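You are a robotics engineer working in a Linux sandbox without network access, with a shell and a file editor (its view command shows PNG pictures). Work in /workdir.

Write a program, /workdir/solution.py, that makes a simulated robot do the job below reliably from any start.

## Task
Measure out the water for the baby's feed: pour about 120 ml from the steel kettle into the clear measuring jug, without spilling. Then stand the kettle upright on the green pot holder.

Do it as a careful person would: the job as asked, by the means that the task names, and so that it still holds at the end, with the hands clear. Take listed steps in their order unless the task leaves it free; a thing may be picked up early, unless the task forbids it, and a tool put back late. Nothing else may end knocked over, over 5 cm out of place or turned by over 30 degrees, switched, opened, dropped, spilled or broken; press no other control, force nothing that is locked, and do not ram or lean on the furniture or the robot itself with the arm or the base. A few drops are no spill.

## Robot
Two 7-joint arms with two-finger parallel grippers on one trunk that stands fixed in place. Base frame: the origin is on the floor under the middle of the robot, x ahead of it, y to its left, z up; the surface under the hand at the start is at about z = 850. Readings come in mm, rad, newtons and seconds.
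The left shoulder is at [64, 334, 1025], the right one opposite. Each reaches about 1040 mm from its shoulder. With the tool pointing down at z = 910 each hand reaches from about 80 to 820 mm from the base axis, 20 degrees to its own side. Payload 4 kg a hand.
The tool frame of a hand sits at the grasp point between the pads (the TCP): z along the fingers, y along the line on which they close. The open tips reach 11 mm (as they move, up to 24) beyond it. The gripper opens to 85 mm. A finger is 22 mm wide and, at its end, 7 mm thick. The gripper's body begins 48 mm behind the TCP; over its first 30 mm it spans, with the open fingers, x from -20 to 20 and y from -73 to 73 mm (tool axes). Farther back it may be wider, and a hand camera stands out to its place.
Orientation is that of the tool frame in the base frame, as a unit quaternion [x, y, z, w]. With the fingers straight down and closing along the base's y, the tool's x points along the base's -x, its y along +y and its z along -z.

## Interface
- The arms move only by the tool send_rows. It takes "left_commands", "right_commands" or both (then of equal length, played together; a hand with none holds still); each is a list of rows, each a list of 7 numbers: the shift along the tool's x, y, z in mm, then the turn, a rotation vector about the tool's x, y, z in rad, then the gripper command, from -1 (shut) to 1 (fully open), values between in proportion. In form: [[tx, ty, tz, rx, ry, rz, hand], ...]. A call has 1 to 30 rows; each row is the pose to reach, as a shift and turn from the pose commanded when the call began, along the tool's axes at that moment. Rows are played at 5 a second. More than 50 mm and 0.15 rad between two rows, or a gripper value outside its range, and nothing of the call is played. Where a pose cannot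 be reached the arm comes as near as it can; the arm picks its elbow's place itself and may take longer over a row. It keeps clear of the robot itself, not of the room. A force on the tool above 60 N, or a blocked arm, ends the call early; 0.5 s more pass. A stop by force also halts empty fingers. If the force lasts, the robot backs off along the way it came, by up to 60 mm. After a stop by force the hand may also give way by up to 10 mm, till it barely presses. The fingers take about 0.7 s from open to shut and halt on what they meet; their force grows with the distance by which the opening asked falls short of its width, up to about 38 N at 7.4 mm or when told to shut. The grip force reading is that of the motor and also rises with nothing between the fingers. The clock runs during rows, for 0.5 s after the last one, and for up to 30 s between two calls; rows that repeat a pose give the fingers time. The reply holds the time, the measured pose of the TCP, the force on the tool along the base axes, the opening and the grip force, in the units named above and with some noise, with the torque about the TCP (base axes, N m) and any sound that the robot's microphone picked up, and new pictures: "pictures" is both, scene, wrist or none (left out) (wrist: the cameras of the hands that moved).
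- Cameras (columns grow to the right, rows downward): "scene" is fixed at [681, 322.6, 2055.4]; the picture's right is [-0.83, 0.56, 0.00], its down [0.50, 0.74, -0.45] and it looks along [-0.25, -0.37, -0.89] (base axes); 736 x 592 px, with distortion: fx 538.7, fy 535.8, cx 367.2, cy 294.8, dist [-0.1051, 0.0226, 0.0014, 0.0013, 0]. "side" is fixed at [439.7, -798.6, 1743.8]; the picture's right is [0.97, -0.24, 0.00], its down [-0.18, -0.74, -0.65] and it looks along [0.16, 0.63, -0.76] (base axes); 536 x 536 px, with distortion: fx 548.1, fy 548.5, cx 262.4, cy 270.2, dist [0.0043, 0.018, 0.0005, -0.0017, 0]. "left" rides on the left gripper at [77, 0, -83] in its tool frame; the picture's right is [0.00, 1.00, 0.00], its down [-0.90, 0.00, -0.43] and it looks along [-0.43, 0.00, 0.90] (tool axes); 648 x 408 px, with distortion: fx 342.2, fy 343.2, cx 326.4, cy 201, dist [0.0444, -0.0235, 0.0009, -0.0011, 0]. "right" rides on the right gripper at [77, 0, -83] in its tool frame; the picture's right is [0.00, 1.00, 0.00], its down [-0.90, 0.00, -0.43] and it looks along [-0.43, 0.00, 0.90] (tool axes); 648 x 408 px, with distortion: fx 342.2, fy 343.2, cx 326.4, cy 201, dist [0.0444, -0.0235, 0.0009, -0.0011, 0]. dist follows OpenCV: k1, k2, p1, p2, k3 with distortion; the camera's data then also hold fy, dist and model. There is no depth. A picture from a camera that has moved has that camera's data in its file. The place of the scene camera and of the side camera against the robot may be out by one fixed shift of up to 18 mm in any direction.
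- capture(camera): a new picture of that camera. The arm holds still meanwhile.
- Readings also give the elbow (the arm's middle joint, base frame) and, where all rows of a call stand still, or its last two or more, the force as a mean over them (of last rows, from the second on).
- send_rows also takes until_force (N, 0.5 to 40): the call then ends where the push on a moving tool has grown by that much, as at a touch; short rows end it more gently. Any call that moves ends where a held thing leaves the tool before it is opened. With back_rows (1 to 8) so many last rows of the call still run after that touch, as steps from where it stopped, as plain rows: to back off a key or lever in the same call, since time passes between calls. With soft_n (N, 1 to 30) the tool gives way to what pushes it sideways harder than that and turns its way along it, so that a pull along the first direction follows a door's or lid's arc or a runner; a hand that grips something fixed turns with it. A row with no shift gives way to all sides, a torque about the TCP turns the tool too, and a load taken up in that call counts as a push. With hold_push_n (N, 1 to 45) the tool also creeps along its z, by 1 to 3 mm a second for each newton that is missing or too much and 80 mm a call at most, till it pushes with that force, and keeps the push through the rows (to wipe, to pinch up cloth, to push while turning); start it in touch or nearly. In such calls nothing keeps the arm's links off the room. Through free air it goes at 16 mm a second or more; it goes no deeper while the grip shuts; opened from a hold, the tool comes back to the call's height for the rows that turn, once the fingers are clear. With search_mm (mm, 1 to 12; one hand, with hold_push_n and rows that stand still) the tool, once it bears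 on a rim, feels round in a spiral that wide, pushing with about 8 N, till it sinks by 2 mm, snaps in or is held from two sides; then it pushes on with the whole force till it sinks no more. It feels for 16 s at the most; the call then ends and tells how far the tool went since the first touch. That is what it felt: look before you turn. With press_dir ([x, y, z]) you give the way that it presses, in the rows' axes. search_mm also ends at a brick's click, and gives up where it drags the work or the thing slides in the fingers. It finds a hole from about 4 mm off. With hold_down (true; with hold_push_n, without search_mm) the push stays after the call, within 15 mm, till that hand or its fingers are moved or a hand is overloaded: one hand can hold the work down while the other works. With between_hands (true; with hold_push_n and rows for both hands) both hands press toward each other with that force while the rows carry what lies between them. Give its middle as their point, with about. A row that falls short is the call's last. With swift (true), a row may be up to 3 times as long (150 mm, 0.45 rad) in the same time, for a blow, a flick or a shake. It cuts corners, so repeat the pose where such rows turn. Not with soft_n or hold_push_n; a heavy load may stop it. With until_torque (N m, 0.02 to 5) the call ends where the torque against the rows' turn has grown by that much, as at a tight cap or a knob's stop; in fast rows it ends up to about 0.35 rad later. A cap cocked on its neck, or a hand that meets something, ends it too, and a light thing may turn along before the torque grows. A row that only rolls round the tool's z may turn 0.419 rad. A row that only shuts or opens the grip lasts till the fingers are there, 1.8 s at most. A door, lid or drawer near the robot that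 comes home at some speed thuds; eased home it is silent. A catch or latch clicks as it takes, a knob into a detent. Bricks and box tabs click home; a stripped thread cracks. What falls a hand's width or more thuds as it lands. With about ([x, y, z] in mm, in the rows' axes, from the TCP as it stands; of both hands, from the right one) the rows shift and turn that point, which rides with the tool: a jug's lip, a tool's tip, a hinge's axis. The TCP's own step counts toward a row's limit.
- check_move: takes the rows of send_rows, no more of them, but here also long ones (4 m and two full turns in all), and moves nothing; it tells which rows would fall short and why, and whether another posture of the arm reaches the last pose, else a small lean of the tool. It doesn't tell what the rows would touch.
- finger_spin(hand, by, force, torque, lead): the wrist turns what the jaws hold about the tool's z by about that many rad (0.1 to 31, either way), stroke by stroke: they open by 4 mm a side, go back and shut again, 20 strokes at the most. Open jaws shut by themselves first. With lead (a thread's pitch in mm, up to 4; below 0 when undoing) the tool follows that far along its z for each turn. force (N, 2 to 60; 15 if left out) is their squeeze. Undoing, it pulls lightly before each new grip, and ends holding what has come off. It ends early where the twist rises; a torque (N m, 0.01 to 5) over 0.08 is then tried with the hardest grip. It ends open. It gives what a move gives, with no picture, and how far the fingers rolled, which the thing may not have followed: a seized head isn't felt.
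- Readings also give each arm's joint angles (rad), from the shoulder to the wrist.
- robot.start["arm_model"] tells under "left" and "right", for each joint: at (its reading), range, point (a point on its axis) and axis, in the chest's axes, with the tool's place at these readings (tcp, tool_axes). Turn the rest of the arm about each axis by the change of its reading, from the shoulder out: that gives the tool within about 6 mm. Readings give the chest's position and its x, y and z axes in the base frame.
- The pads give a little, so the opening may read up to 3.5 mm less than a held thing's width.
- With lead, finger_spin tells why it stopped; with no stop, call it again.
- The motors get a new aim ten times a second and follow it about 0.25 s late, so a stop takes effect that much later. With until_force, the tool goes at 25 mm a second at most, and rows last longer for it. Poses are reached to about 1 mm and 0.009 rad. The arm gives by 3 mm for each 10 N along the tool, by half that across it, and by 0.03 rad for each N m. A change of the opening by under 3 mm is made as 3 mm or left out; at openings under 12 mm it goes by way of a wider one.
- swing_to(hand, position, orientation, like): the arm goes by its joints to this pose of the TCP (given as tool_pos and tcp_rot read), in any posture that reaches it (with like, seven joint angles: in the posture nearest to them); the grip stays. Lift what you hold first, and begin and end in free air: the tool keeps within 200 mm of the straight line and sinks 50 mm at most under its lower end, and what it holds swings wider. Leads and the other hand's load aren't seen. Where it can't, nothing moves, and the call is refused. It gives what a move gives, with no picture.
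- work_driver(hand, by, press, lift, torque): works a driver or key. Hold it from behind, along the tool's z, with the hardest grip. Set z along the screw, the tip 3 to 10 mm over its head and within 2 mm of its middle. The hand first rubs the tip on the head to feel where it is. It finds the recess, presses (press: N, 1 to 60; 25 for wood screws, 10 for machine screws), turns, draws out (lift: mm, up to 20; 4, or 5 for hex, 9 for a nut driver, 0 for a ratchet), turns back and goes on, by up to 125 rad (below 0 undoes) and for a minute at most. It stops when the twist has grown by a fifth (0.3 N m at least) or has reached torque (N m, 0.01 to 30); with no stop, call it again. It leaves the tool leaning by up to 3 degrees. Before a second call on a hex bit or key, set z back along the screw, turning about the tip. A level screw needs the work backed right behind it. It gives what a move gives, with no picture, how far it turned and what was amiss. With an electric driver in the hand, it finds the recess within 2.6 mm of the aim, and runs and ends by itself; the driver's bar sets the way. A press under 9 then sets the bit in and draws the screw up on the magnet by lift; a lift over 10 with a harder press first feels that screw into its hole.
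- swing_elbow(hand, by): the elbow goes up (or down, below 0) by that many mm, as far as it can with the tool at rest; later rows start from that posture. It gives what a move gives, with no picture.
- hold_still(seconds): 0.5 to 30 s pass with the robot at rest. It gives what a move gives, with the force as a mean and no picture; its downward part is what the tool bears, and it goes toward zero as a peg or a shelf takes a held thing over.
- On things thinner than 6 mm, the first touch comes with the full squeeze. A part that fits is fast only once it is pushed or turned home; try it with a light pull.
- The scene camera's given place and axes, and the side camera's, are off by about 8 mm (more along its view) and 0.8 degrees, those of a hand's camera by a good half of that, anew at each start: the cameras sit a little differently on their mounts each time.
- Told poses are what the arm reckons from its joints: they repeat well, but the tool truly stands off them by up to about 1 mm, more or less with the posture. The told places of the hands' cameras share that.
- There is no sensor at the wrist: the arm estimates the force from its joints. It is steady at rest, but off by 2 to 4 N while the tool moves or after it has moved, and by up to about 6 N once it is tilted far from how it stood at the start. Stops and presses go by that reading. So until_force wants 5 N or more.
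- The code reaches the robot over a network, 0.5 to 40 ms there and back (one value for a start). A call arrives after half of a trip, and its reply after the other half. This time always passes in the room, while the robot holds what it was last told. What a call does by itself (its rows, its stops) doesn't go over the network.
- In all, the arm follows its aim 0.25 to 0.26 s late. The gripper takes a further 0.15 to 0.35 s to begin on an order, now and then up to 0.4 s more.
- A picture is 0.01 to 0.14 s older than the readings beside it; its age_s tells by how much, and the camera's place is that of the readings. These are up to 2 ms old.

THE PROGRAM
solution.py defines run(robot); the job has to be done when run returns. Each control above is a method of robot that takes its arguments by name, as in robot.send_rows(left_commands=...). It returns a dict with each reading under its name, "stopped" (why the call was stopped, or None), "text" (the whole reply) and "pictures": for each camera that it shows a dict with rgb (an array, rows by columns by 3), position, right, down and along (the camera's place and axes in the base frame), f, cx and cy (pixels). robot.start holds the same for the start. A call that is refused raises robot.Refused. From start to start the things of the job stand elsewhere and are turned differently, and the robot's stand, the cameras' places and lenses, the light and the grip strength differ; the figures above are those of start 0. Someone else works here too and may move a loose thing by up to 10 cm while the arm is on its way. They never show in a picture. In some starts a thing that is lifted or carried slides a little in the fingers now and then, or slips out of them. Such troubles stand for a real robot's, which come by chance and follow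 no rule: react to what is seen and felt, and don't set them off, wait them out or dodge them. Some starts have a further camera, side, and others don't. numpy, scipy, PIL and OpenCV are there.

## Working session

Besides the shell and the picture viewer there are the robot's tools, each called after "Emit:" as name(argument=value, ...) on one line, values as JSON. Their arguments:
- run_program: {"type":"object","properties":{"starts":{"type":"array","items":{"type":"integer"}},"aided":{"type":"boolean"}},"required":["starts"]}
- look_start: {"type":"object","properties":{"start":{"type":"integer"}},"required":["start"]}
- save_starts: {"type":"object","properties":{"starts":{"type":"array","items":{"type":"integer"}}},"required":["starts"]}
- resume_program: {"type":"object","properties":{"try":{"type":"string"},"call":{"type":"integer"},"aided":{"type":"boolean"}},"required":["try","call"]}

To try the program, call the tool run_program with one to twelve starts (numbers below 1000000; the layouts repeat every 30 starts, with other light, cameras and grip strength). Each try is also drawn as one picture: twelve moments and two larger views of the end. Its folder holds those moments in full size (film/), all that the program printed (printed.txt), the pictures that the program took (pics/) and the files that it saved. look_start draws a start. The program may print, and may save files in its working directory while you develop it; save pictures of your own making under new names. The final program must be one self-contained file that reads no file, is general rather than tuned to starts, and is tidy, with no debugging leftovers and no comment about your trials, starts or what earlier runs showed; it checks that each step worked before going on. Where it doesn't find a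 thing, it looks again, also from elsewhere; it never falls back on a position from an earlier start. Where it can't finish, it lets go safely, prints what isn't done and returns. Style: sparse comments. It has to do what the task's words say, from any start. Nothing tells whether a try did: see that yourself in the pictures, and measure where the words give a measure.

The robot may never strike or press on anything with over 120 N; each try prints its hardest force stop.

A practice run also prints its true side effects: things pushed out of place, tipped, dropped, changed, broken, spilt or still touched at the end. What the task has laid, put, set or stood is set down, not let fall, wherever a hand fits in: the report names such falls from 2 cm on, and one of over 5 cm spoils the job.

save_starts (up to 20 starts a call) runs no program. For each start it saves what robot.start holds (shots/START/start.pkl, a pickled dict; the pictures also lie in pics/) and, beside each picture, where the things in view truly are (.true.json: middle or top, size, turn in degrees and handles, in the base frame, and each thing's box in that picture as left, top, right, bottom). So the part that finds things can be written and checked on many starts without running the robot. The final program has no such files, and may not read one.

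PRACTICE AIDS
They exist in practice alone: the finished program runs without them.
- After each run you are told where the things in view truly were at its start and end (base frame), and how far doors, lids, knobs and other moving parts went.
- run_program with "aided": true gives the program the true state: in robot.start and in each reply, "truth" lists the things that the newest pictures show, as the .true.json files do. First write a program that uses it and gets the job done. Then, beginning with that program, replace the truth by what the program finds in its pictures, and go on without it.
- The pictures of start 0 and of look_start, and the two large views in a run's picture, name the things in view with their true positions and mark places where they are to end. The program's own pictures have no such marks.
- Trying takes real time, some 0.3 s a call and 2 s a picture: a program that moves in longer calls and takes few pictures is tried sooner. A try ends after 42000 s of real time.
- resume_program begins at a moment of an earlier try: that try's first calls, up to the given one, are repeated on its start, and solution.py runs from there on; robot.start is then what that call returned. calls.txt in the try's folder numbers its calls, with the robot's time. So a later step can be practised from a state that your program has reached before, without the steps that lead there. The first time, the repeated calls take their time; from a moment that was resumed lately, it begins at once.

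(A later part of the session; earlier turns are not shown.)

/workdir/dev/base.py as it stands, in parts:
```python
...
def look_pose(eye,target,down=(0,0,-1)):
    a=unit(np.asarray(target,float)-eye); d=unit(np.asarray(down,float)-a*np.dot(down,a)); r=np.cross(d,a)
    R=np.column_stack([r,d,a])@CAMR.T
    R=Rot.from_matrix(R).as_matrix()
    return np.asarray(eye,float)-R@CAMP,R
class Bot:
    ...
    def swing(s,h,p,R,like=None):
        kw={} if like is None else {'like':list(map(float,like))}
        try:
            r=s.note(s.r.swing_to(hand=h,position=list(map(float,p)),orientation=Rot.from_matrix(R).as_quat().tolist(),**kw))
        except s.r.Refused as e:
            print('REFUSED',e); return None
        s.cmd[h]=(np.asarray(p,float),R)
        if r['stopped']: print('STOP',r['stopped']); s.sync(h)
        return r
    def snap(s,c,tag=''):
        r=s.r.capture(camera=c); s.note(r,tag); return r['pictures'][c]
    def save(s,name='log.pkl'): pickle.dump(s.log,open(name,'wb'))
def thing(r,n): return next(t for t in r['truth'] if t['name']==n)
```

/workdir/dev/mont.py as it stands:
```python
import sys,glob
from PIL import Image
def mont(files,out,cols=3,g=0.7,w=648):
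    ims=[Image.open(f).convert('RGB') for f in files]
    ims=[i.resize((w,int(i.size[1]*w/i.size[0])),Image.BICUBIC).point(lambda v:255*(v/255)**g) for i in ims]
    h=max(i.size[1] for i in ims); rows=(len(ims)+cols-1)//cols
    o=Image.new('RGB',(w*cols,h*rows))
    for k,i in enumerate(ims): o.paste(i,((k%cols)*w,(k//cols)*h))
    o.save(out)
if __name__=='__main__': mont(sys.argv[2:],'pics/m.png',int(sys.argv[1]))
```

View /workdir/pics/m.png

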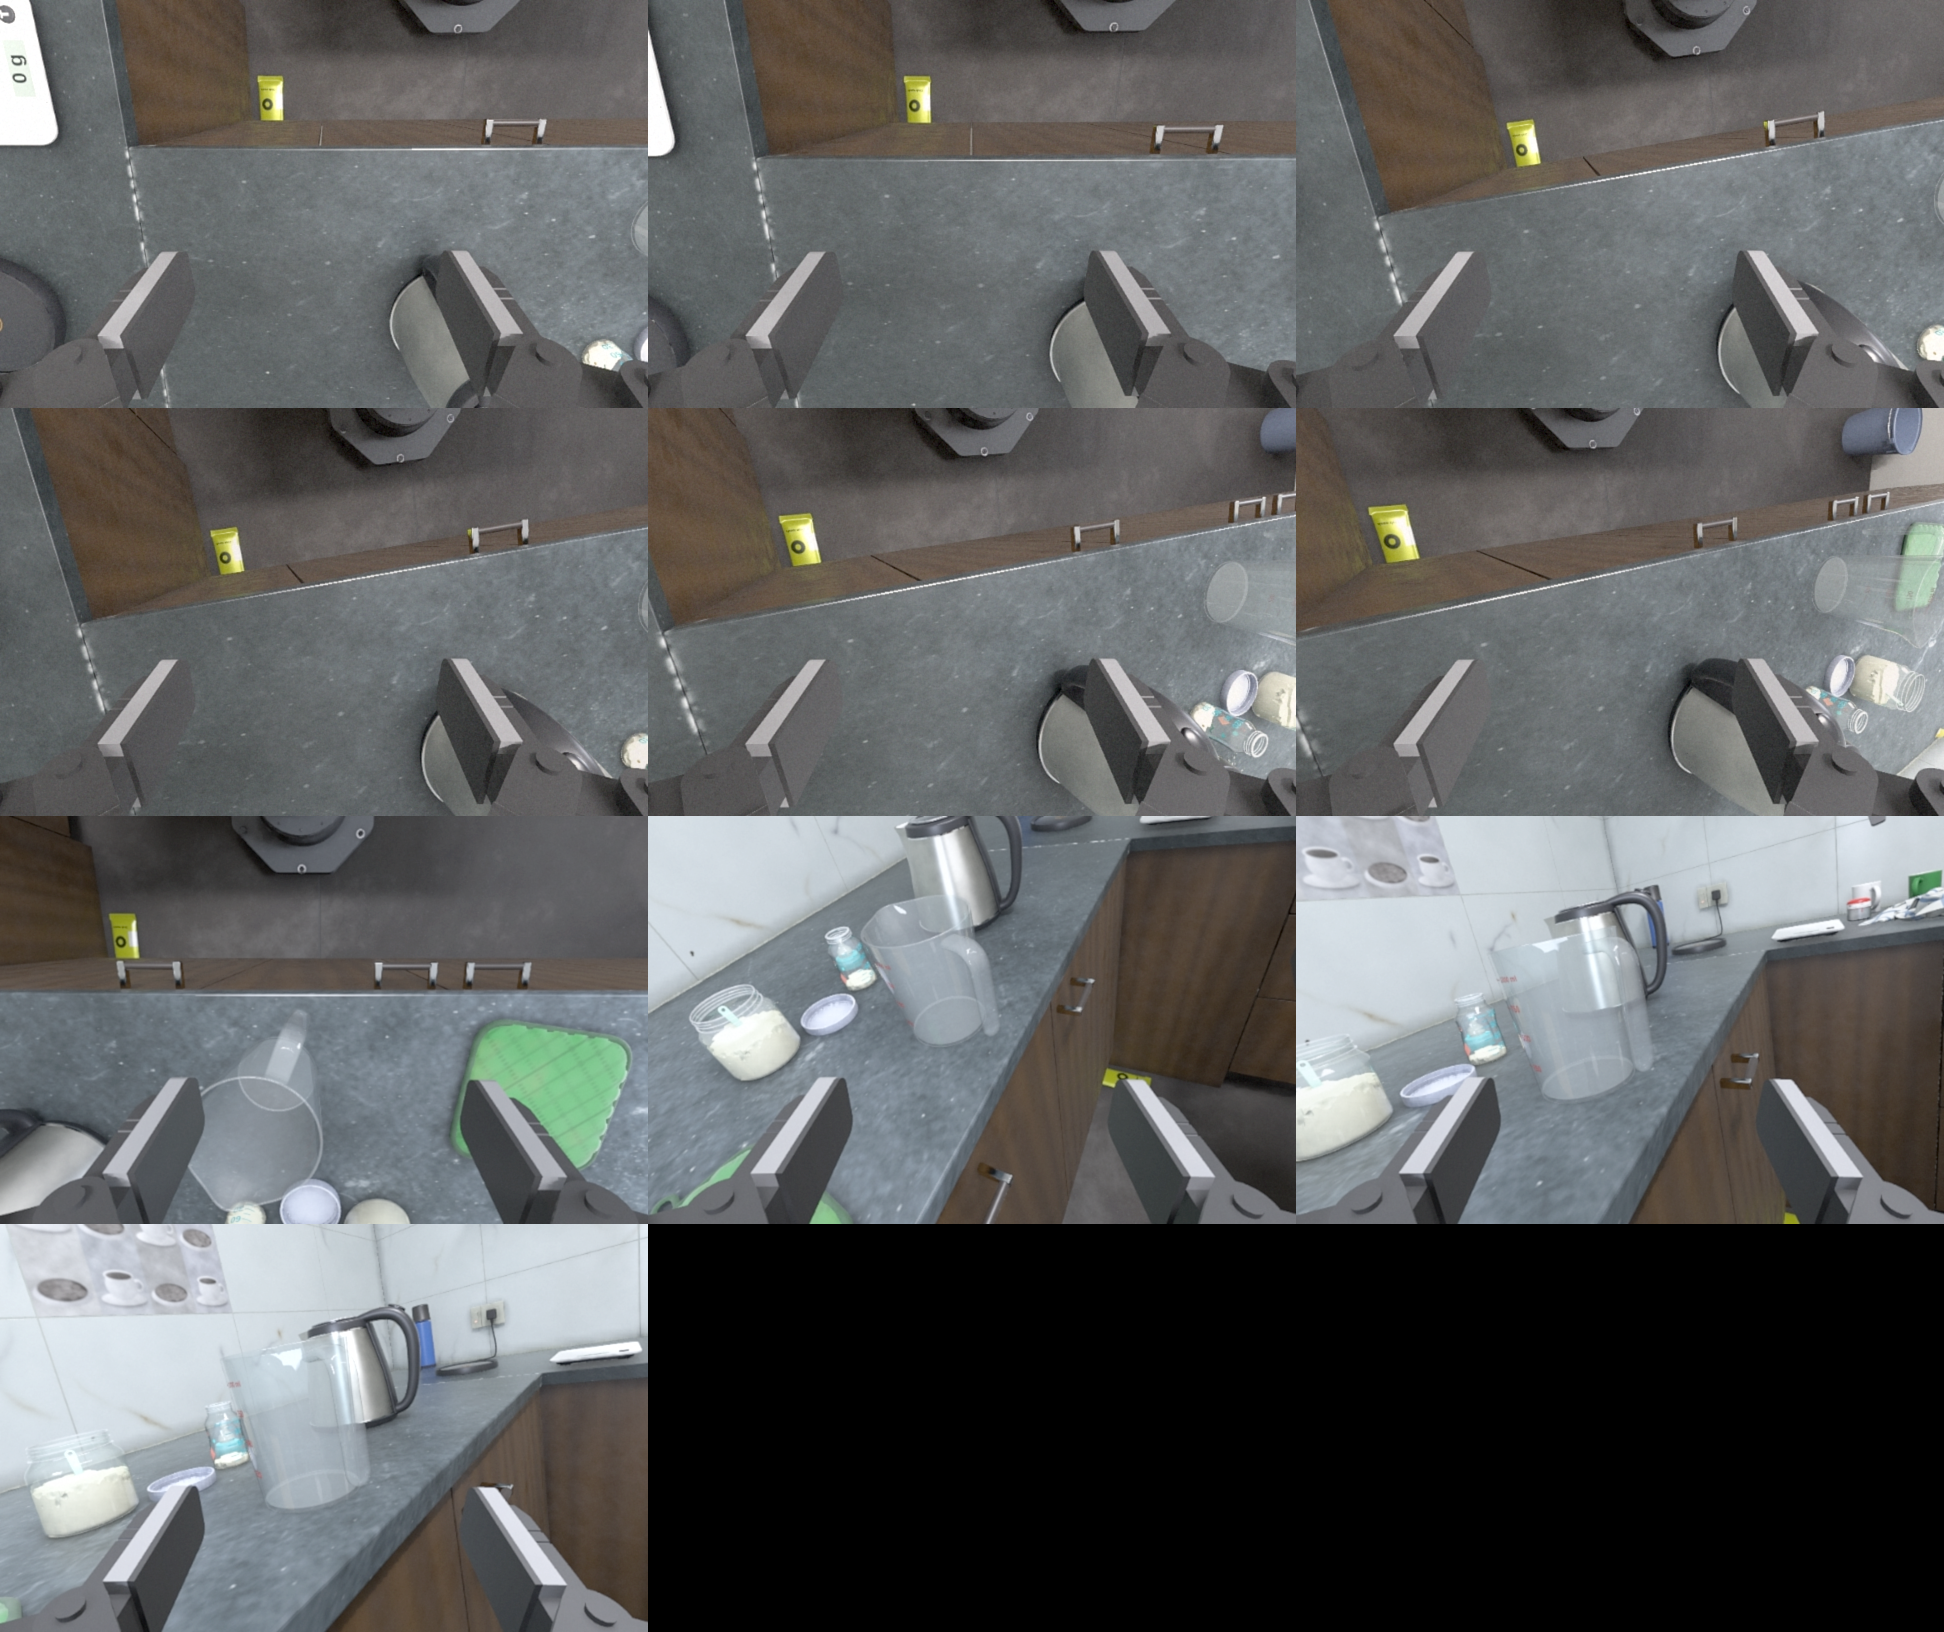

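```bash
cd /workdir; python3 - <<'E'
import pickle
L=pickle.load(open('runs/003_start9/log.pkl','rb'))
s=pickle.load(open('shots/9/start.pkl','rb'))
print(s['right_joint angles'],s['left_joint angles'])
for tag,r in L:
    if not tag:
        print(r['clock'],r['right_tool_pos'],r['right_joint angles'],r['right_elbow'],r['left_tool_pos'],r['left_joint angles'],r['left_elbow'])
        for k in r:
            if 'reach' in k or 'allow' in k: print('    ',k,r[k])
print(L[1][1].keys(), L[1][1]['text'])
for i in range(30):
    s=pickle.load(open(f'shots/{i}/start.pkl','rb'))
    print(i,s['right_joint angles'],s['left_joint angles'])
E
```

```text
[-0.29, 0.101, 0.496, 1.246, -0.051, 1.805, -2.37] [0.565, 0.087, -0.007, 1.255, 0.0, 1.799, 2.569]
2.2 [489.5, -445.6, 1192.5] [-0.141, 0.478, 0.222, 0.775, -0.052, 2.049, -2.815] [252.0, -362.9, 1398.0] [346.9, 143.4, 1206.0] [0.564, 0.087, -0.007, 1.255, 0.0, 1.799, 2.569] [93.9, 314.9, 1444.1]
     right hand out of reach, approached as far as the arm can row 7 (row 7: joint 6 at its end (1 is at the shoulder); short by 11.0 mm and 0.017 rad)
     right joints allow a turn about the tool's z of [0.175, -5.934]
3.1 [484.3, -451.8, 1139.6] [-0.131, 0.433, 0.229, 1.021, -0.044, 1.847, -2.805] [236.1, -359.0, 1406.0] [347.0, 143.4, 1205.9] [0.564, 0.087, -0.007, 1.255, 0.0, 1.801, 2.571] [93.9, 314.9, 1444.1]
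     right joints allow a turn about the tool's z of [0.349, -6.283]
5.2 [492.2, -479.7, 1132.3] [-0.543, 0.635, -0.405, 0.777, 0.113, 2.051, -3.06] [268.9, -463.0, 1365.1] [346.9, 143.3, 1206.0] [0.565, 0.087, -0.007, 1.255, 0.0, 1.799, 2.569] [93.9, 314.9, 1444.1]
     right hand out of reach, approached as far as the arm can row 4 (row 4: joint 6, 7 at its end (1 is at the shoulder); short by 11.0 mm and 0.122 rad)
     right joints allow a turn about the tool's z of [0.0, -6.109]
6.1 [493.3, -479.4, 1131.4] [-0.461, 0.618, -0.192, 0.78, 0.007, 2.047, -2.983] [275.1, -443.0, 1369.2] [347.0, 143.3, 1205.9] [0.565, 0.087, -0.007, 1.255, 0.0, 1.799, 2.569] [93.9, 314.9, 1444.1]
     right hand out of reach, approached as far as the arm can row 1 (row 1: joint 6 at its end (1 is at the shoulder); short by 15.0 mm and 0.087 rad)
     right joints allow a turn about the tool's z of [0.175, -6.109]
7.4 [484.0, -515.5, 1117.3] [-0.78, 0.723, -0.607, 0.764, 0.059, 2.047, -2.965] [251.2, -529.2, 1342.9] [347.0, 143.2, 1205.9] [0.565, 0.087, -0.007, 1.255, 0.0, 1.799, 2.569] [93.9, 314.9, 1444.1]
     right hand out of reach, approached as far as the arm can row 3 (row 3: joint 6 at its end (1 is at the shoulder); short by 6.0 mm and 0.035 rad)
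     right joints allow a turn about the tool's z of [0.175, -6.109]
8.5 [479.1, -536.1, 1102.8] [-0.909, 0.813, -0.766, 0.752, 0.066, 2.051, -2.946] [240.0, -573.1, 1317.1] [346.9, 143.3, 1206.0] [0.565, 0.087, -0.009, 1.255, 0.0, 1.799, 2.569] [93.9, 314.9, 1444.1]
     right hand out of reach, approached as far as the arm can row 2 (row 2: joint 6 at its end (1 is at the shoulder); short by 7.0 mm and 0.035 rad)
     right joints allow a turn about the tool's z of [0.175, -6.109]
10.4 [280.6, -507.6, 1098.5] [-1.419, 0.382, -0.761, 1.475, -0.063, 1.836, -2.58] [76.1, -482.0, 1416.8] [347.0, 143.4, 1205.9] [0.564, 0.087, -0.007, 1.255, 0.0, 1.801, 2.569] [93.9, 314.9, 1444.1]
     right joints allow a turn about the tool's z of [0.524, -6.283]
12.6 [281.3, -507.9, 1098.2] [-1.412, 0.386, -0.761, 1.471, -0.061, 1.84, -2.583] [77.1, -484.2, 1416.0] [477.3, 86.8, 1160.6] [0.368, 0.623, -0.269, 0.658, 0.037, 2.056, 2.557] [290.1, 247.1, 1368.1]
     left hand out of reach, approached as far as the arm can row 6 (row 6: joint 6 at its end (1 is at the shoulder); short by 18.0 mm and 0.035 rad)
     left joints allow a turn about the tool's z of [0.524, -5.76]
17.9 [281.3, -508.0, 1098.2] [-1.412, 0.386, -0.761, 1.471, -0.061, 1.84, -2.583] [77.1, -484.2, 1416.0] [390.4, 240.4, 1044.2] [-0.768, 0.365, -0.003, 2.468, -1.274, 1.408, 3.051] [163.9, 438.0, 1417.9]
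     left joints allow a turn about the tool's z of [0.0, -6.109]
23.9 [281.1, -508.3, 1098.0] [-1.412, 0.386, -0.759, 1.471, -0.059, 1.84, -2.583] [77.1, -484.2, 1416.0] [432.3, 206.8, 940.7] [-1.431, 1.899, -1.225, 2.265, -0.269, 0.314, 2.508] [106.2, 728.0, 895.0]
     left joints allow a turn about the tool's z of [1.745, -6.283]
25.4 [281.3, -508.2, 1098.1] [-1.412, 0.386, -0.759, 1.471, -0.061, 1.838, -2.583] [77.1, -484.2, 1416.0] [418.8, 187.2, 929.8] [-1.557, 2.206, -1.133, 2.423, -0.164, 0.028, 2.651] [56.1, 671.9, 780.1]
     left hand out of reach, approached as far as the arm can row 3 (row 3: joint 2 at its end (1 is at the shoulder); short by 9.0 mm and 0.07 rad)
     left joints allow a turn about the tool's z of [0.873, -6.283]
dict_keys(['stopped', 'text', 'taken', 'truth', 'pictures']) taken
0 [2.007, -0.449, 1.166, 1.381, 0.436, 1.915, 2.417] [0.787, 0.269, 0.108, 1.028, -0.031, 1.847, 2.449]
1 [-0.368, 0.101, 0.435, 1.244, -0.045, 1.803, -2.353] [0.688, -0.016, 0.192, 1.361, 0.003, 1.796, 2.649]
2 [-0.115, 0.105, 0.628, 1.251, -0.065, 1.805, -2.414] [1.216, -0.112, 0.67, 1.428, 0.073, 1.801, 2.608]
3 [-0.305, 0.101, 0.508, 1.248, -0.051, 1.805, -2.342] [0.724, -0.017, 0.232, 1.363, 0.003, 1.794, 2.649]
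4 [-0.161, 0.103, 0.606, 1.251, -0.061, 1.805, -2.395] [0.538, 0.065, -0.017, 1.278, 0.002, 1.796, 2.588]
5 [-0.365, 0.099, 0.435, 1.246, -0.044, 1.805, -2.354] [0.599, 0.005, 0.096, 1.34, 0.002, 1.796, 2.639]
6 [-0.101, 0.105, 0.632, 1.251, -0.065, 1.806, -2.426] [0.531, 0.086, -0.017, 1.129, 0.002, 1.925, 2.594]
7 [0.508, 0.04, -0.01, 1.229, 0.0, 1.873, 2.623] [0.499, 0.124, -0.12, 1.213, 0.016, 1.805, 2.527]
8 [-0.415, 0.101, 0.356, 1.244, -0.037, 1.803, -2.381] [0.513, 0.003, 0.01, 1.342, 0.0, 1.794, 2.641]
9 [-0.29, 0.101, 0.496, 1.246, -0.051, 1.805, -2.37] [0.565, 0.087, -0.007, 1.255, 0.0, 1.799, 2.569]
10 [-0.223, 0.101, 0.538, 1.25, -0.054, 1.805, -2.398] [0.686, -0.024, 0.199, 1.37, 0.005, 1.794, 2.655]
11 [-0.023, 0.105, 0.674, 1.253, -0.068, 1.801, -2.461] [0.581, 0.03, 0.08, 1.197, -0.003, 1.911, 2.639]
12 [2.033, -0.279, 1.429, 1.333, 0.286, 1.836, 2.609] [0.546, 0.162, -0.106, 1.168, 0.017, 1.812, 2.494]
13 [-0.735, 0.127, 0.117, 1.096, -0.016, 1.92, -2.297] [0.644, 0.208, -0.035, 1.108, 0.007, 1.826, 2.468]
14 [-0.415, 0.127, 0.559, 1.127, -0.072, 1.906, -2.196] [0.548, 0.164, -0.106, 1.166, 0.017, 1.813, 2.492]
15 [-1.281, 0.12, -0.016, 1.087, 0.002, 1.936, -1.873] [0.81, 0.443, -0.005, 0.644, 0.002, 2.049, 2.328]
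16 [1.632, -0.405, 0.948, 1.328, 0.365, 2.03, 2.587] [0.86, 0.45, 0.035, 0.757, -0.017, 1.934, 2.304]
17 [-0.257, 0.101, 0.51, 1.246, -0.051, 1.806, -2.388] [0.97, -0.051, 0.468, 1.389, 0.023, 1.796, 2.646]
18 [-0.241, 0.103, 0.572, 1.248, -0.058, 1.805, -2.344] [0.503, 0.11, -0.099, 1.229, 0.012, 1.803, 2.541]
19 [-0.86, 0.122, 0.469, 1.101, -0.059, 1.932, -1.836] [0.672, 0.543, -0.555, 0.663, 0.302, 1.986, 2.107]
20 [-0.339, 0.101, 0.499, 1.246, -0.051, 1.805, -2.314] [0.59, 0.141, -0.01, 1.098, 0.002, 1.902, 2.541]
21 [-0.337, 0.101, 0.436, 1.246, -0.044, 1.805, -2.381] [1.768, -0.143, 1.107, 1.4, 0.131, 1.805, 2.506]
22 [0.637, 0.286, -0.11, 0.892, 0.033, 1.963, 2.412] [0.168, 0.007, 0.007, 1.339, 0.002, 1.794, 2.981]
23 [-0.056, 0.106, 0.665, 1.251, -0.066, 1.805, -2.438] [0.016, 0.047, -0.201, 1.299, 0.01, 1.796, 2.927]
24 [-0.464, 0.129, 0.398, 1.093, -0.054, 1.93, -2.302] [0.414, 0.113, -0.204, 1.227, 0.024, 1.805, 2.529]
25 [-0.103, 0.103, 0.625, 1.251, -0.063, 1.806, -2.431] [0.831, -0.056, 0.344, 1.398, 0.019, 1.796, 2.658]
26 [0.555, 0.138, -0.068, 1.197, 0.01, 1.808, 2.522] [0.572, 0.019, 0.059, 1.33, -0.003, 1.794, 2.625]
27 [-0.456, 0.101, 0.504, 1.248, -0.051, 1.805, -2.196] [0.464, 0.131, -0.168, 1.208, 0.023, 1.806, 2.517]
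28 [0.628, 0.199, -0.019, 1.021, 0.003, 1.922, 2.496] [0.489, 0.07, -0.073, 1.274, 0.005, 1.798, 2.581]
29 [-0.511, 0.101, 0.332, 1.243, -0.033, 1.803, -2.309] [0.466, 0.065, -0.093, 1.279, 0.005, 1.799, 2.587]
```

```bash
cd /workdir; cat > dev/kin0.py <<'E'
import pickle,numpy as np
from scipy.spatial.transform import Rotation as Rot
np.set_printoptions(precision=3,suppress=True,linewidth=150)
for i in (0,9,15):
  s=pickle.load(open(f'shots/{i}/start.pkl','rb'))
  for h in('left','right'):
    m=s['arm_model'][h]; P=np.array(m['point']); A=np.array(m['axis']); t=np.array(m['tcp']); T=np.array(m['tool_axes']).T
    for j in range(6,-1,-1):
        R=Rot.from_rotvec(-m['at'][j]*A[j]).as_matrix()
        P[j+1:]=(P[j+1:]-P[j])@R.T+P[j]; A[j+1:]=A[j+1:]@R.T; t=R@(t-P[j])+P[j]; T=R@T
    if i==0 or h=='right': print(h,'\n',np.hstack([P,A]),t,'\n',T)
E
python3 dev/kin0.py
```

```text
left 
 [[  60.     330.    -128.4      0.       0.      -1.   ]
 [  59.992  335.374    0.      -0.       1.       0.   ]
 [  59.951  341.754  210.332   -0.      -0.       1.   ]
 [  59.949  335.368  420.759    0.       1.      -0.   ]
 [  59.954  329.041  629.214   -0.       0.       1.   ]
 [  59.908  328.817  735.137    0.       1.      -0.   ]
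 [  59.895  328.651  902.638    0.       0.       1.   ]] [  59.885  328.663 1044.638] 
 [[-1. -0.  0.]
 [ 0. -1.  0.]
 [ 0.  0.  1.]]
right 
 [[  60.    -330.    -128.4      0.       0.       1.   ]
 [  60.016 -335.413    0.       0.       1.       0.   ]
 [  59.974 -341.746  210.347    0.       0.      -1.   ]
 [  60.021 -335.388  420.741    0.       1.       0.   ]
 [  59.966 -328.935  629.135    0.       0.      -1.   ]
 [  59.998 -328.829  735.077    0.       1.      -0.   ]
 [  60.024 -328.664  902.477    0.      -0.      -1.   ]] [  59.965 -328.738 1044.577] 
 [[-1. -0. -0.]
 [ 0. -1.  0.]
 [-0.  0.  1.]]
right 
 [[  60.    -330.    -128.4      0.       0.       1.   ]
 [  60.043 -335.412   -0.       0.       1.       0.   ]
 [  60.035 -341.779  210.391    0.       0.      -1.   ]
 [  59.959 -335.35   420.788    0.       1.      -0.   ]
 [  59.961 -328.99   629.223    0.      -0.      -1.   ]
 [  60.026 -328.843  735.202    0.       1.       0.   ]
 [  60.08  -328.701  902.602    0.       0.      -1.   ]] [  60.109 -328.759 1044.702] 
 [[-1. -0. -0.]
 [ 0. -1. -0.]
 [-0. -0.  1.]]
right 
 [[  60.    -330.    -128.4      0.       0.       1.   ]
 [  59.955 -335.412    0.      -0.       1.       0.   ]
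 [  59.996 -341.744  210.407   -0.       0.      -1.   ]
 [  60.043 -335.423  420.803   -0.       1.      -0.   ]
 [  60.029 -329.003  629.199   -0.       0.      -1.   ]
 [  60.071 -328.865  735.091   -0.       1.       0.   ]
 [  60.041 -328.69   902.491   -0.      -0.      -1.   ]] [  60.102 -328.71  1044.591] 
 [[-1.  0.  0.]
 [-0. -1.  0.]
 [ 0.  0.  1.]]
```

```bash
cd /workdir; cat >> dev/base.py <<'E'
L1,L2,L3=420.8,314.3,309.5
SH={'left':np.array([60,330,1024.8]),'right':np.array([60,-330,1024.8])}
SG={'left':np.array([-1,1,1,1,1,1,1.]),'right':np.array([1,1,-1,1,-1,1,-1.])}
HI=np.array([3.054,2.199,3.054,2.53,3.054,2.042,3.054]); LO=-HI.copy(); LO[3]=.035
def _rz(a):
    c,s,o=np.cos(a),np.sin(a),np.zeros_like(a); return np.stack([c,-s,o,s,c,o,o,o,o+1],-1).reshape(*np.shape(a),3,3)
def _ry(a):
    c,s,o=np.cos(a),np.sin(a),np.zeros_like(a); return np.stack([c,o,s,o,o+1,o,-s,o,c],-1).reshape(*np.shape(a),3,3)
def wrap(a): return (a+np.pi)%(2*np.pi)-np.pi
def ik(h,p,R,psi,s2=1,s6=1):
    """p(...,3) R(...,3,3) psi(n) -> q(...,n,7), elbow(...,n,3), slack(...,n)"""
    W=p-L3*R[...,2]-SH[h]; d=np.linalg.norm(W,axis=-1,keepdims=True); n=W/d
    dc=np.clip(d,150,L1+L2-.5); a=(L1**2-L2**2+dc**2)/(2*dc); r=np.sqrt(L1**2-a*a)
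    up=np.array([0,0,1.])-n*n[...,2:]; up/=np.linalg.norm(up,axis=-1,keepdims=True)+1e-9; sd=np.cross(up,n)*(1 if h=='left' else -1)
    E=(a*n)[...,None,:]+r[...,None,:]*(np.cos(psi)[:,None]*up[...,None,:]+np.sin(psi)[:,None]*sd[...,None,:])
    u=E/L1; f=((n*dc)[...,None,:]-E)/L2
    q2=s2*np.arccos(np.clip(u[...,2],-1,1)); a1=np.arctan2(s2*u[...,1],s2*u[...,0])
    A=_rz(a1)@_ry(q2); g=np.einsum('...ji,...j->...i',A,f)
    a3=np.arctan2(g[...,1],g[...,0]); q4=np.arccos(np.clip(g[...,2],-1,1))
    B=np.swapaxes(A@_rz(a3)@_ry(q4),-1,-2)@(R*np.array([-1,-1,1]))[...,None,:,:]
    q6=s6*np.arccos(np.clip(B[...,2,2],-1,1)); a5=np.arctan2(s6*B[...,1,2],s6*B[...,0,2]); a7=np.arctan2(s6*B[...,2,1],-s6*B[...,2,0])
    q=np.stack([a1,q2,a3,q4,a5,q6,a7],-1)*SG[h]
    slack=np.minimum(q-LO,HI-q).min(-1); slack=np.minimum(slack,(L1+L2-d)/150)
    return q,E+SH[h],slack
def best_q(h,p,R,q0):
    psi=np.radians(np.arange(-60,91,5.)); best=(-1e9,None)
    for s2 in(1,-1):
        for s6 in(1,-1):
            q,E,sl=ik(h,np.asarray(p,float),R,psi,s2,s6)
            sc=np.minimum(sl,.4)*5-.3*np.abs(psi-.2)-.1*np.abs(q-q0).sum(-1)
            i=sc.argmax()
            if sc[i]>best[0]: best=(sc[i],q[i],sl[i],E[i])
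    return best[1:]
def goto(b,h,p,R):
    q,sl,E=best_q(h,p,R,np.array(b.last[h+'_joint angles']))
    r=b.swing(h,p,R,q)
    print('goto',p,'q',q,'slack',round(sl,2),'E',E,'->',r and (r['clock'],r[h+'_joint angles'],r[h+'_elbow'],r[h+'_tool_pos']))
    return r
E
cat > dev/e1.py <<'E'
def run(robot):
    b=Bot(robot)
    k=thing(robot.start,'electric kettle'); j=thing(robot.start,'measuring jug')
    a=np.radians(k['yaw']); u=np.array([np.cos(a),np.sin(a),0]); v=np.array([-u[1],u[0],0]); Z=np.array([0,0,1.])
    c=np.array(k['centre'])
    h='right'
    for e,t,d in ((c+Z*300,c,(-1,0,0)),(c+Z*250+u*30,c+u*30,(-1,0,0)),(c+v*200+Z*230,c+Z*30,-Z), (c+v*270+Z*100+u*20,c+u*20,-Z),(c+v*260+Z*70+u*100,c+u*40,-Z), (c+(v+u)*200+Z*80,c,-Z),( c+u*300+Z*100,c,-Z),(c+u*220+Z*200,c+u*50+Z*50,-Z)):
        p,R=look_pose(e,t,d)
        if goto(b,h,p,R): b.snap(h,'view')
    b.save()
E
cat dev/base.py dev/e1.py > solution.py; python3 - <<'E'
exec(open('/workdir/dev/base.py').read())
s=pickle.load(open('/workdir/shots/9/start.pkl','rb'))
for h in('left','right'):
    print(best_q(h,s[h+'_tool_pos'],Rot.from_quat(s[h+'_tcp_rot']).as_matrix(),np.array(s[h+'_joint angles'])),s[h+'_joint angles'])
a=np.radians(-162); u=np.array([np.cos(a),np.sin(a),0]); v=np.array([-u[1],u[0],0]); Z=np.array([0,0,1.]);c=np.array([709,-273,946.])
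for e,t,d in ((c+Z*300,c,(-1,0,0)),(c+Z*250+u*30,c+u*30,(-1,0,0)),(c+v*200+Z*230,c+Z*30,-Z), (c+v*270+Z*100+u*20,c+u*20,-Z),(c+v*260+Z*70+u*100,c+u*40,-Z), (c+(v+u)*200+Z*80,c,-Z),( c+u*300+Z*100,c,-Z),(c+u*220+Z*200,c+u*50+Z*50,-Z)):
    p,R=look_pose(e,t,d); print(p,R[:,2],best_q('right',p,R,np.zeros(7)))
E
```

```text
(array([ 0.58,  0.09, -0.  ,  1.26,  0.  ,  1.8 ,  2.56]), np.float64(0.24216018936205308), array([  90.35,  310.25, 1444.04])) [0.565, 0.087, -0.007, 1.255, 0.0, 1.799, 2.569]
(array([-0.32,  0.11,  0.46,  1.23, -0.05,  1.81, -2.38]), np.float64(0.23690024378203667), array([ 105.69, -345.34, 1442.83])) [-0.29, 0.101, 0.496, 1.246, -0.051, 1.805, -2.37]
[ 675.16 -273.   1137.96] [ 0.43  0.   -0.9 ] (array([ 0.02,  0.42, -0.17,  1.13,  0.15,  1.16, -0.19]), np.float64(0.7384104269936006), array([ 232.49, -326.38, 1408.61]))
[ 646.63 -282.27 1087.96] [ 0.43  0.   -0.9 ] (array([ 0.1 ,  0.35,  0.  ,  1.38,  0.05,  0.96, -0.13]), np.float64(1.0790819950373471), array([ 205.31, -314.71, 1419.42]))
[ 754.59 -413.31 1075.68] [-0.29  0.9  -0.33] (array([-0.44,  1.36, -0.18,  0.07, -1.06,  2.31,  1.7 ]), np.float64(-0.948308807900186), array([ 433.1 , -504.07, 1111.81]))
[ 745.74 -450.78  976.75] [-0.31  0.95  0.09] (array([-0.49,  1.62, -0.17,  0.07, -1.39,  2.37,  1.66]), np.float64(-1.0137193129048896), array([ 430.16, -528.83, 1002.03]))
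[ 685.87 -455.62  955.86] [-0.09  0.98  0.19] (array([-0.59,  1.7 , -0.17,  0.07,  1.67, -2.25, -1.46]), np.float64(-0.3711241418167045), array([ 407.48, -561.02,  970.42]))
[ 623.61 -440.59  964.04] [0.45 0.88 0.17] (array([-0.92,  1.25, -0.36,  1.33,  1.93, -1.62, -0.66]), np.float64(0.42183505076940553), array([ 300.92, -648.06, 1158.46]))
[ 510.99 -337.34  979.73] [0.94 0.31 0.12] (array([-0.71,  1.19, -0.17,  2.65,  1.08, -1.94,  0.69]), np.float64(-0.12077961285068595), array([ 357.67, -584.02, 1179.52]))
[ 555.53 -322.87 1049.15] [ 0.91  0.3  -0.27] (array([-0.38,  0.29,  0.  ,  2.5 ,  0.8 , -1.03, -0.27]), np.float64(0.032496818744592204), array([ 170.08, -373.94, 1428.56]))
```

```bash
cd /workdir; cat > dev/e1.py <<'E'
def views(c,a):
    u=np.array([np.cos(a),np.sin(a),0]); v=np.array([-u[1],u[0],0]); Z=np.array([0,0,1.])
    return ((c+Z*300-v*80,c,(-1,0,0)),(c+Z*240+u*30-v*90,c+u*30+Z*50,(-1,0,0)),(c-v*200+Z*230,c+Z*30,-Z), (c-v*270+Z*85+u*20,c+u*20,-Z),(c-v*230+Z*70+u*90,c+u*60,-Z),(c-v*230+Z*70-u*90,c-u*60+Z*20,-Z), (c+(-v+u)*200+Z*80,c,-Z),(c+(-v-u)*200+Z*200,c,-Z))
def run(robot):
    b=Bot(robot)
    k=thing(robot.start,'electric kettle'); j=thing(robot.start,'measuring jug')
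    h='right'
    for e,t,d in views(np.array(k['centre']),np.radians(k['yaw'])):
        p,R=look_pose(e,t,d)
        if goto(b,h,p,R): b.snap(h,'view')
    b.save()
E
cat dev/base.py dev/e1.py > solution.py; python3 - <<'E'
exec(open('/workdir/solution.py').read())
for e,t,d in views(np.array([899,-300,946.]),np.radians(-85)):
    p,R=look_pose(e,t,d); print(p,R[:,2],best_q('right',p,R,np.zeros(7)))
E
```

```text
[ 814.33 -304.34 1132.92] [ 0.65  0.02 -0.76] (array([ 0.04,  0.61,  0.  ,  0.97,  0.01,  0.86, -0.05]), np.float64(0.5512294704815387), array([ 299.91, -321.26, 1370.4 ]))
[ 827.43 -333.1  1073.94] [ 0.77  0.03 -0.63] (array([-0.1 ,  0.59, -0.14,  1.33,  0.11,  0.34, -0.08]), np.float64(1.0201092694920113), array([ 292.03, -354.16, 1375.02]))
[ 752.03 -312.86 1075.68] [ 0.94  0.08 -0.33] (array([-0.16,  0.45, -0.19,  1.92,  0.1 , -0.45,  0.01]), np.float64(0.6088690686318157), array([ 241.92, -358.92, 1403.14]))
[ 724.31 -335.36  966.28] [0.99 0.09 0.14] (array([-0.37,  1.09, -0.38,  2.11,  0.3 , -1.64,  0.33]), np.float64(0.40449577034565976), array([ 407.44, -465.17, 1219.96]))
[ 769.18 -389.54  952.39] [0.97 0.21 0.15] (array([-0.43,  1.11, -0.19,  1.87,  0.58, -1.49,  0.05]), np.float64(0.5519312312427176), array([ 403.28, -486.46, 1211.21]))
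[ 760.43 -234.57  960.16] [ 0.97 -0.04  0.23] (array([ 0.39,  1.15,  0.18,  1.9 , -0.39, -1.65, -0.12]), np.float64(0.39057957787207864), array([ 414.22, -182.41, 1197.48]))
[ 778.1  -444.08  964.04] [0.63 0.76 0.17] (array([-0.66,  1.31, -0.18,  1.06,  1.52, -1.51, -0.76]), np.float64(0.5277129053527885), array([ 380.1 , -580.97, 1132.61]))
[ 734.94 -162.34 1055.99] [ 0.75 -0.63 -0.17] (array([ 0.57,  0.88, -0.23,  1.35, -1.48, -1.45,  0.95]), np.float64(0.5958506402586701), array([ 332.4 , -155.74, 1294.06]))
```

Emit:
run_program(starts=[8], aided=true)

```text
start 8: the program ran to its end; ended at 18 s after 12 calls; force stops 0; side effects: none; picture: runs/004_start8/film.png
truly, at the start (base frame, mm): electric kettle middle [899.0, -300.0, 946.0], turned -85.0 degrees; measuring jug middle [619.0, 19.0, 922.0], turned -103.0 degrees; pot holder middle [654.0, 350.0, 856.0], turned -130.0 degrees; kitchen scale tare button middle [395.0, -684.0, 869.0], slid to -0.0 (shut 0.0, open 2.0); kitchen scale middle [450.0, -770.0, 859.0], turned 180.0 degrees; tea towel middle [169.0, -792.0, 869.0], its own corners [[134.0, -684.0, 851.0], [66.0, -801.0, 851.0], [327.0, -794.0, 851.0], [227.0, -764.0, 873.0]], 20% lying open
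truly, at the end (base frame, mm): electric kettle middle [899.0, -300.0, 946.0], turned -85.0 degrees; measuring jug middle [619.0, 19.0, 922.0], turned -103.0 degrees; pot holder middle [654.0, 350.0, 856.0], turned -130.0 degrees; kettle lid middle [898.0, -273.0, 1035.0], turned to -0.0 degrees (shut 0.0, open 80.0); kettle switch middle [906.0, -379.0, 1038.0], turned to 0.0 degrees (shut 0.0, open 12.0); baby bottle middle [851.0, 73.0, 896.0], turned -115.0 degrees; baby bottle hood middle [921.0, 28.0, 884.0], turned -70.0 degrees; teal teat ring middle [921.0, 28.0, 877.0], turned -70.0 degrees; jar lid middle [832.0, 161.0, 857.0], turned -90.0 degrees
truly, parts that move: kitchen scale tare button slides from 0 (shut) to 2 (open) mm: -0 at the start, -0 to -0 on the way, -0 at the end; kettle lid turns from 0 (shut) to 80 (open) degrees: -0 at the start, -0 to -0 on the way, -0 at the end; kettle switch turns from 0 (shut) to 12 (open) degrees: 0 at the start, 0 to 0 on the way, 0 at the end
goto [ 814.33 -304.34 1132.92] q [-0.08  0.62 -0.26  0.97  0.23  0.87 -0.17] slack 0.55 E [ 302.31 -350.21 1368.24] -> (7.2, [-0.089, 0.625, -0.272, 0.96, 0.25, 0.876, -0.18], [303.1, -357.0, 1367.2], [814.2, -304.3, 1133.1])
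goto [ 827.43 -333.1  1073.94] q [-0.18  0.6  -0.28  1.33  0.33  0.36 -0.26] slack 1.02 E [ 292.68 -373.26 1372.74] -> (9.4, [-0.164, 0.6, -0.246, 1.323, 0.274, 0.354, -0.208], [292.1, -374.1, 1373.0], [826.9, -333.4, 1074.3])
goto [ 752.03 -312.86 1075.68] q [-0.16  0.45 -0.19  1.92  0.1  -0.45  0.01] slack 0.61 E [ 241.92 -358.92 1403.14] -> (12.5, [-0.143, 0.454, -0.164, 1.915, 0.124, -0.445, -0.014], [240.9, -362.1, 1402.9], [751.6, -313.1, 1076.0])
REFUSED it found no way there; nothing moved
goto [ 724.31 -335.36  966.28] q [-0.37  1.09 -0.38  2.11  0.3  -1.64  0.33] slack 0.4 E [ 407.44 -465.17 1219.96] -> None
REFUSED it found no way there; nothing moved
goto [ 769.18 -389.54  952.39] q [-0.43  1.11 -0.19  1.87  0.58 -1.49  0.05] slack 0.55 E [ 403.28 -486.46 1211.21] -> None
REFUSED it found no way there; nothing moved
goto [ 760.43 -234.57  960.16] q [ 0.39  1.15  0.18  1.9  -0.39 -1.65 -0.12] slack 0.39 E [ 414.22 -182.41 1197.48] -> None
REFUSED it found no way there; nothing moved
goto [ 778.1  -444.08  964.04] q [-0.66  1.31 -0.18  1.06  1.52 -1.51 -0.76] slack 0.53 E [ 380.1  -580.97 1132.61] -> None
goto [ 734.94 -162.34 1055.99] q [ 0.57  0.88 -0.23  1.35 -1.48 -1.45  0.95] slack 0.6 E [ 332.4  -155.74 1294.06] -> (17.9, [0.552, 0.888, -0.258, 1.346, -1.452, -1.464, 0.948], [340.1, -164.0, 1292.0], [734.9, -161.5, 1055.9])
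```

```bash
cd /workdir; python3 -c "
import sys;sys.path.insert(0,'dev')
from mont import *
mont([f for f in sorted(glob.glob('runs/004_start8/pics/*right.png')) if '000_' not in f],'pics/m.png',2,0.7,900)"
```

```text
(no output)
```

View /workdir/pics/m.png

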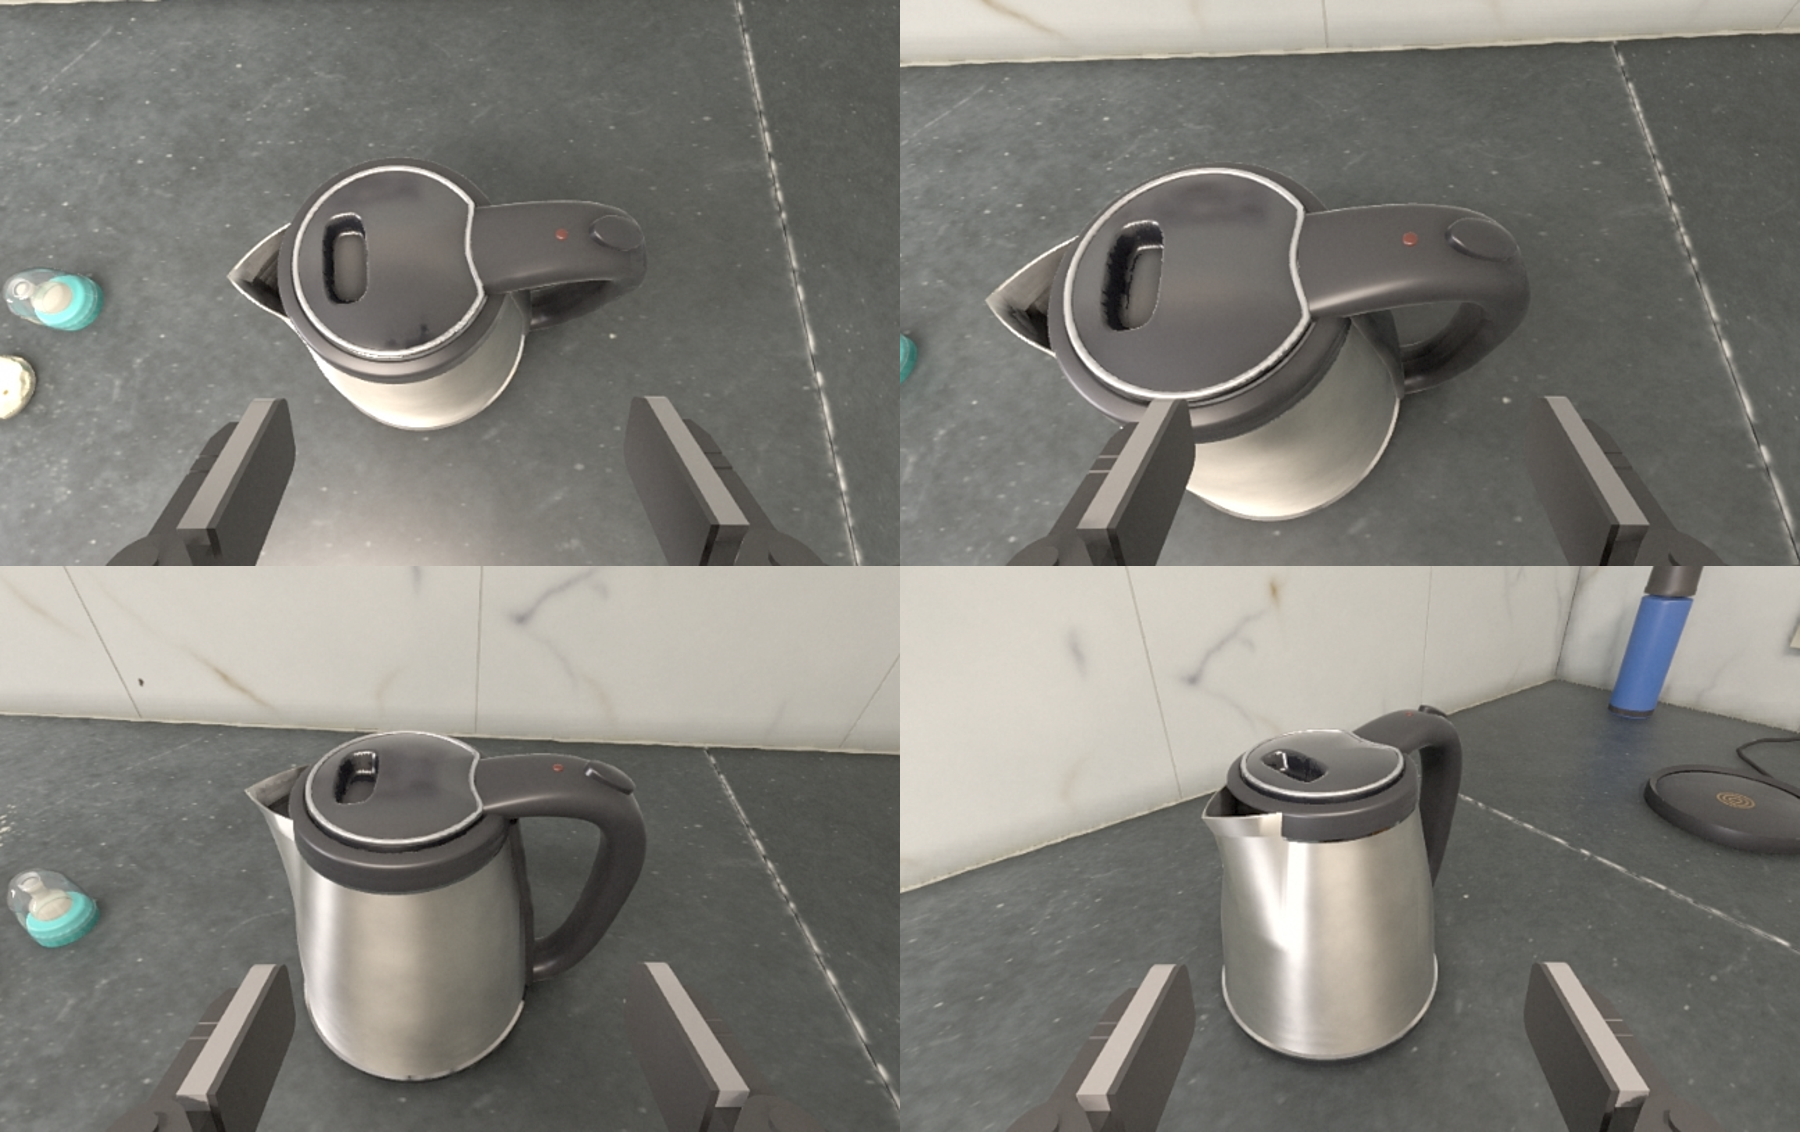

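```bash
cd /workdir; cat >> dev/base.py <<'E'
def project(pic,P):
    d=np.asarray(P,float)-pic['position']; z=d@np.asarray(pic['along']); zs=np.maximum(z,1e-3)
    x=d@np.asarray(pic['right'])/zs; y=d@np.asarray(pic['down'])/zs
    k1,k2,p1,p2,k3=pic.get('dist',(0,0,0,0,0)); r2=np.minimum(x*x+y*y,2.5); s=1+r2*(k1+r2*(k2+r2*k3))
    u=pic['f']*(x*s+2*p1*x*y+p2*(r2+2*x*x))+pic['cx']; v=pic.get('fy',pic['f'])*(y*s+p1*(r2+2*y*y)+2*p2*x*y)+pic['cy']
    return np.where((z>10)[...,None],np.stack([u,v],-1),-1e4)
def rays(pic,uv):
    K=np.array([[pic['f'],0,pic['cx']],[0,pic.get('fy',pic['f']),pic['cy']],[0,0,1.]])
    n=cv2.undistortPoints(np.asarray(uv,float).reshape(-1,1,2),K,np.asarray(pic.get('dist',np.zeros(5)),float))[:,0]
    d=n[:,:1]*pic['right']+n[:,1:]*pic['down']+pic['along']; return d/np.linalg.norm(d,axis=1,keepdims=True)
def ortho(pic,o,e1,e2,r1,r2,s=1.,img=None):
    a=np.arange(r1[0],r1[1],s); b=np.arange(r2[1],r2[0],-s)
    P=np.asarray(o,float)+a[None,:,None]*e1+b[:,None,None]*e2
    uv=project(pic,P).astype(np.float32)
    return cv2.remap(pic['rgb'] if img is None else img,uv[...,0],uv[...,1],cv2.INTER_CUBIC)
def grid(im,r1,r2,s,step=20):
    im=np.ascontiguousarray(im).copy()
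    for x in range(int(np.ceil(r1[0]/step)*step),int(r1[1]),step):
        u=int(round((x-r1[0])/s)); im[::4,u]=(255,255,0); cv2.putText(im,str(x),(u+1,10),0,.35,(255,0,0))
    for y in range(int(np.ceil(r2[0]/step)*step),int(r2[1]),step):
        v=min(int(round((r2[1]-y)/s)),im.shape[0]-1); im[v,::4]=(255,255,0); cv2.putText(im,str(y),(1,v-1),0,.35,(255,0,0))
    return im
def gam(im,g=.7): return (255*(im/255.)**g).astype(np.uint8)
def savepng(n,im): cv2.imwrite(n,np.ascontiguousarray(im[...,::-1]))
E
python3 - <<'E'
exec(open('/workdir/dev/base.py').read())
L=pickle.load(open('runs/004_start8/log.pkl','rb'))
P=[r['pictures']['right'] for t,r in L if t]
a=np.radians(-85); u=np.array([np.cos(a),np.sin(a),0]); v=np.array([-u[1],u[0],0]); Z=np.array([0,0,1.])
o=np.array([899,-300,850.])-28*u
r1=(-100,160); s=.33
A=[grid(gam(ortho(p,o+Z*185,u,v,r1,(-70,70),s)),r1,(-70,70),s) for p in P[:2]]
s9=pickle.load(open('runs/003_start9/log.pkl','rb'))
B=[grid(gam(ortho(P[2],o,u,Z,r1,(-20,220),s)),r1,(-20,220),s)]
q=[r['pictures']['left'] for t,r in s9 if t=='jside'][-1]
a=np.radians(-162); u=np.array([np.cos(a),np.sin(a),0]);o=np.array([709,-273,850.])-28*u
B.append(grid(gam(ortho(q,o,u,Z,r1,(-20,220),s),1),r1,(-20,220),s))
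savepng('pics/m.png',np.vstack([np.hstack(A),np.hstack(B)]))
E
```

```text
(no output)
```

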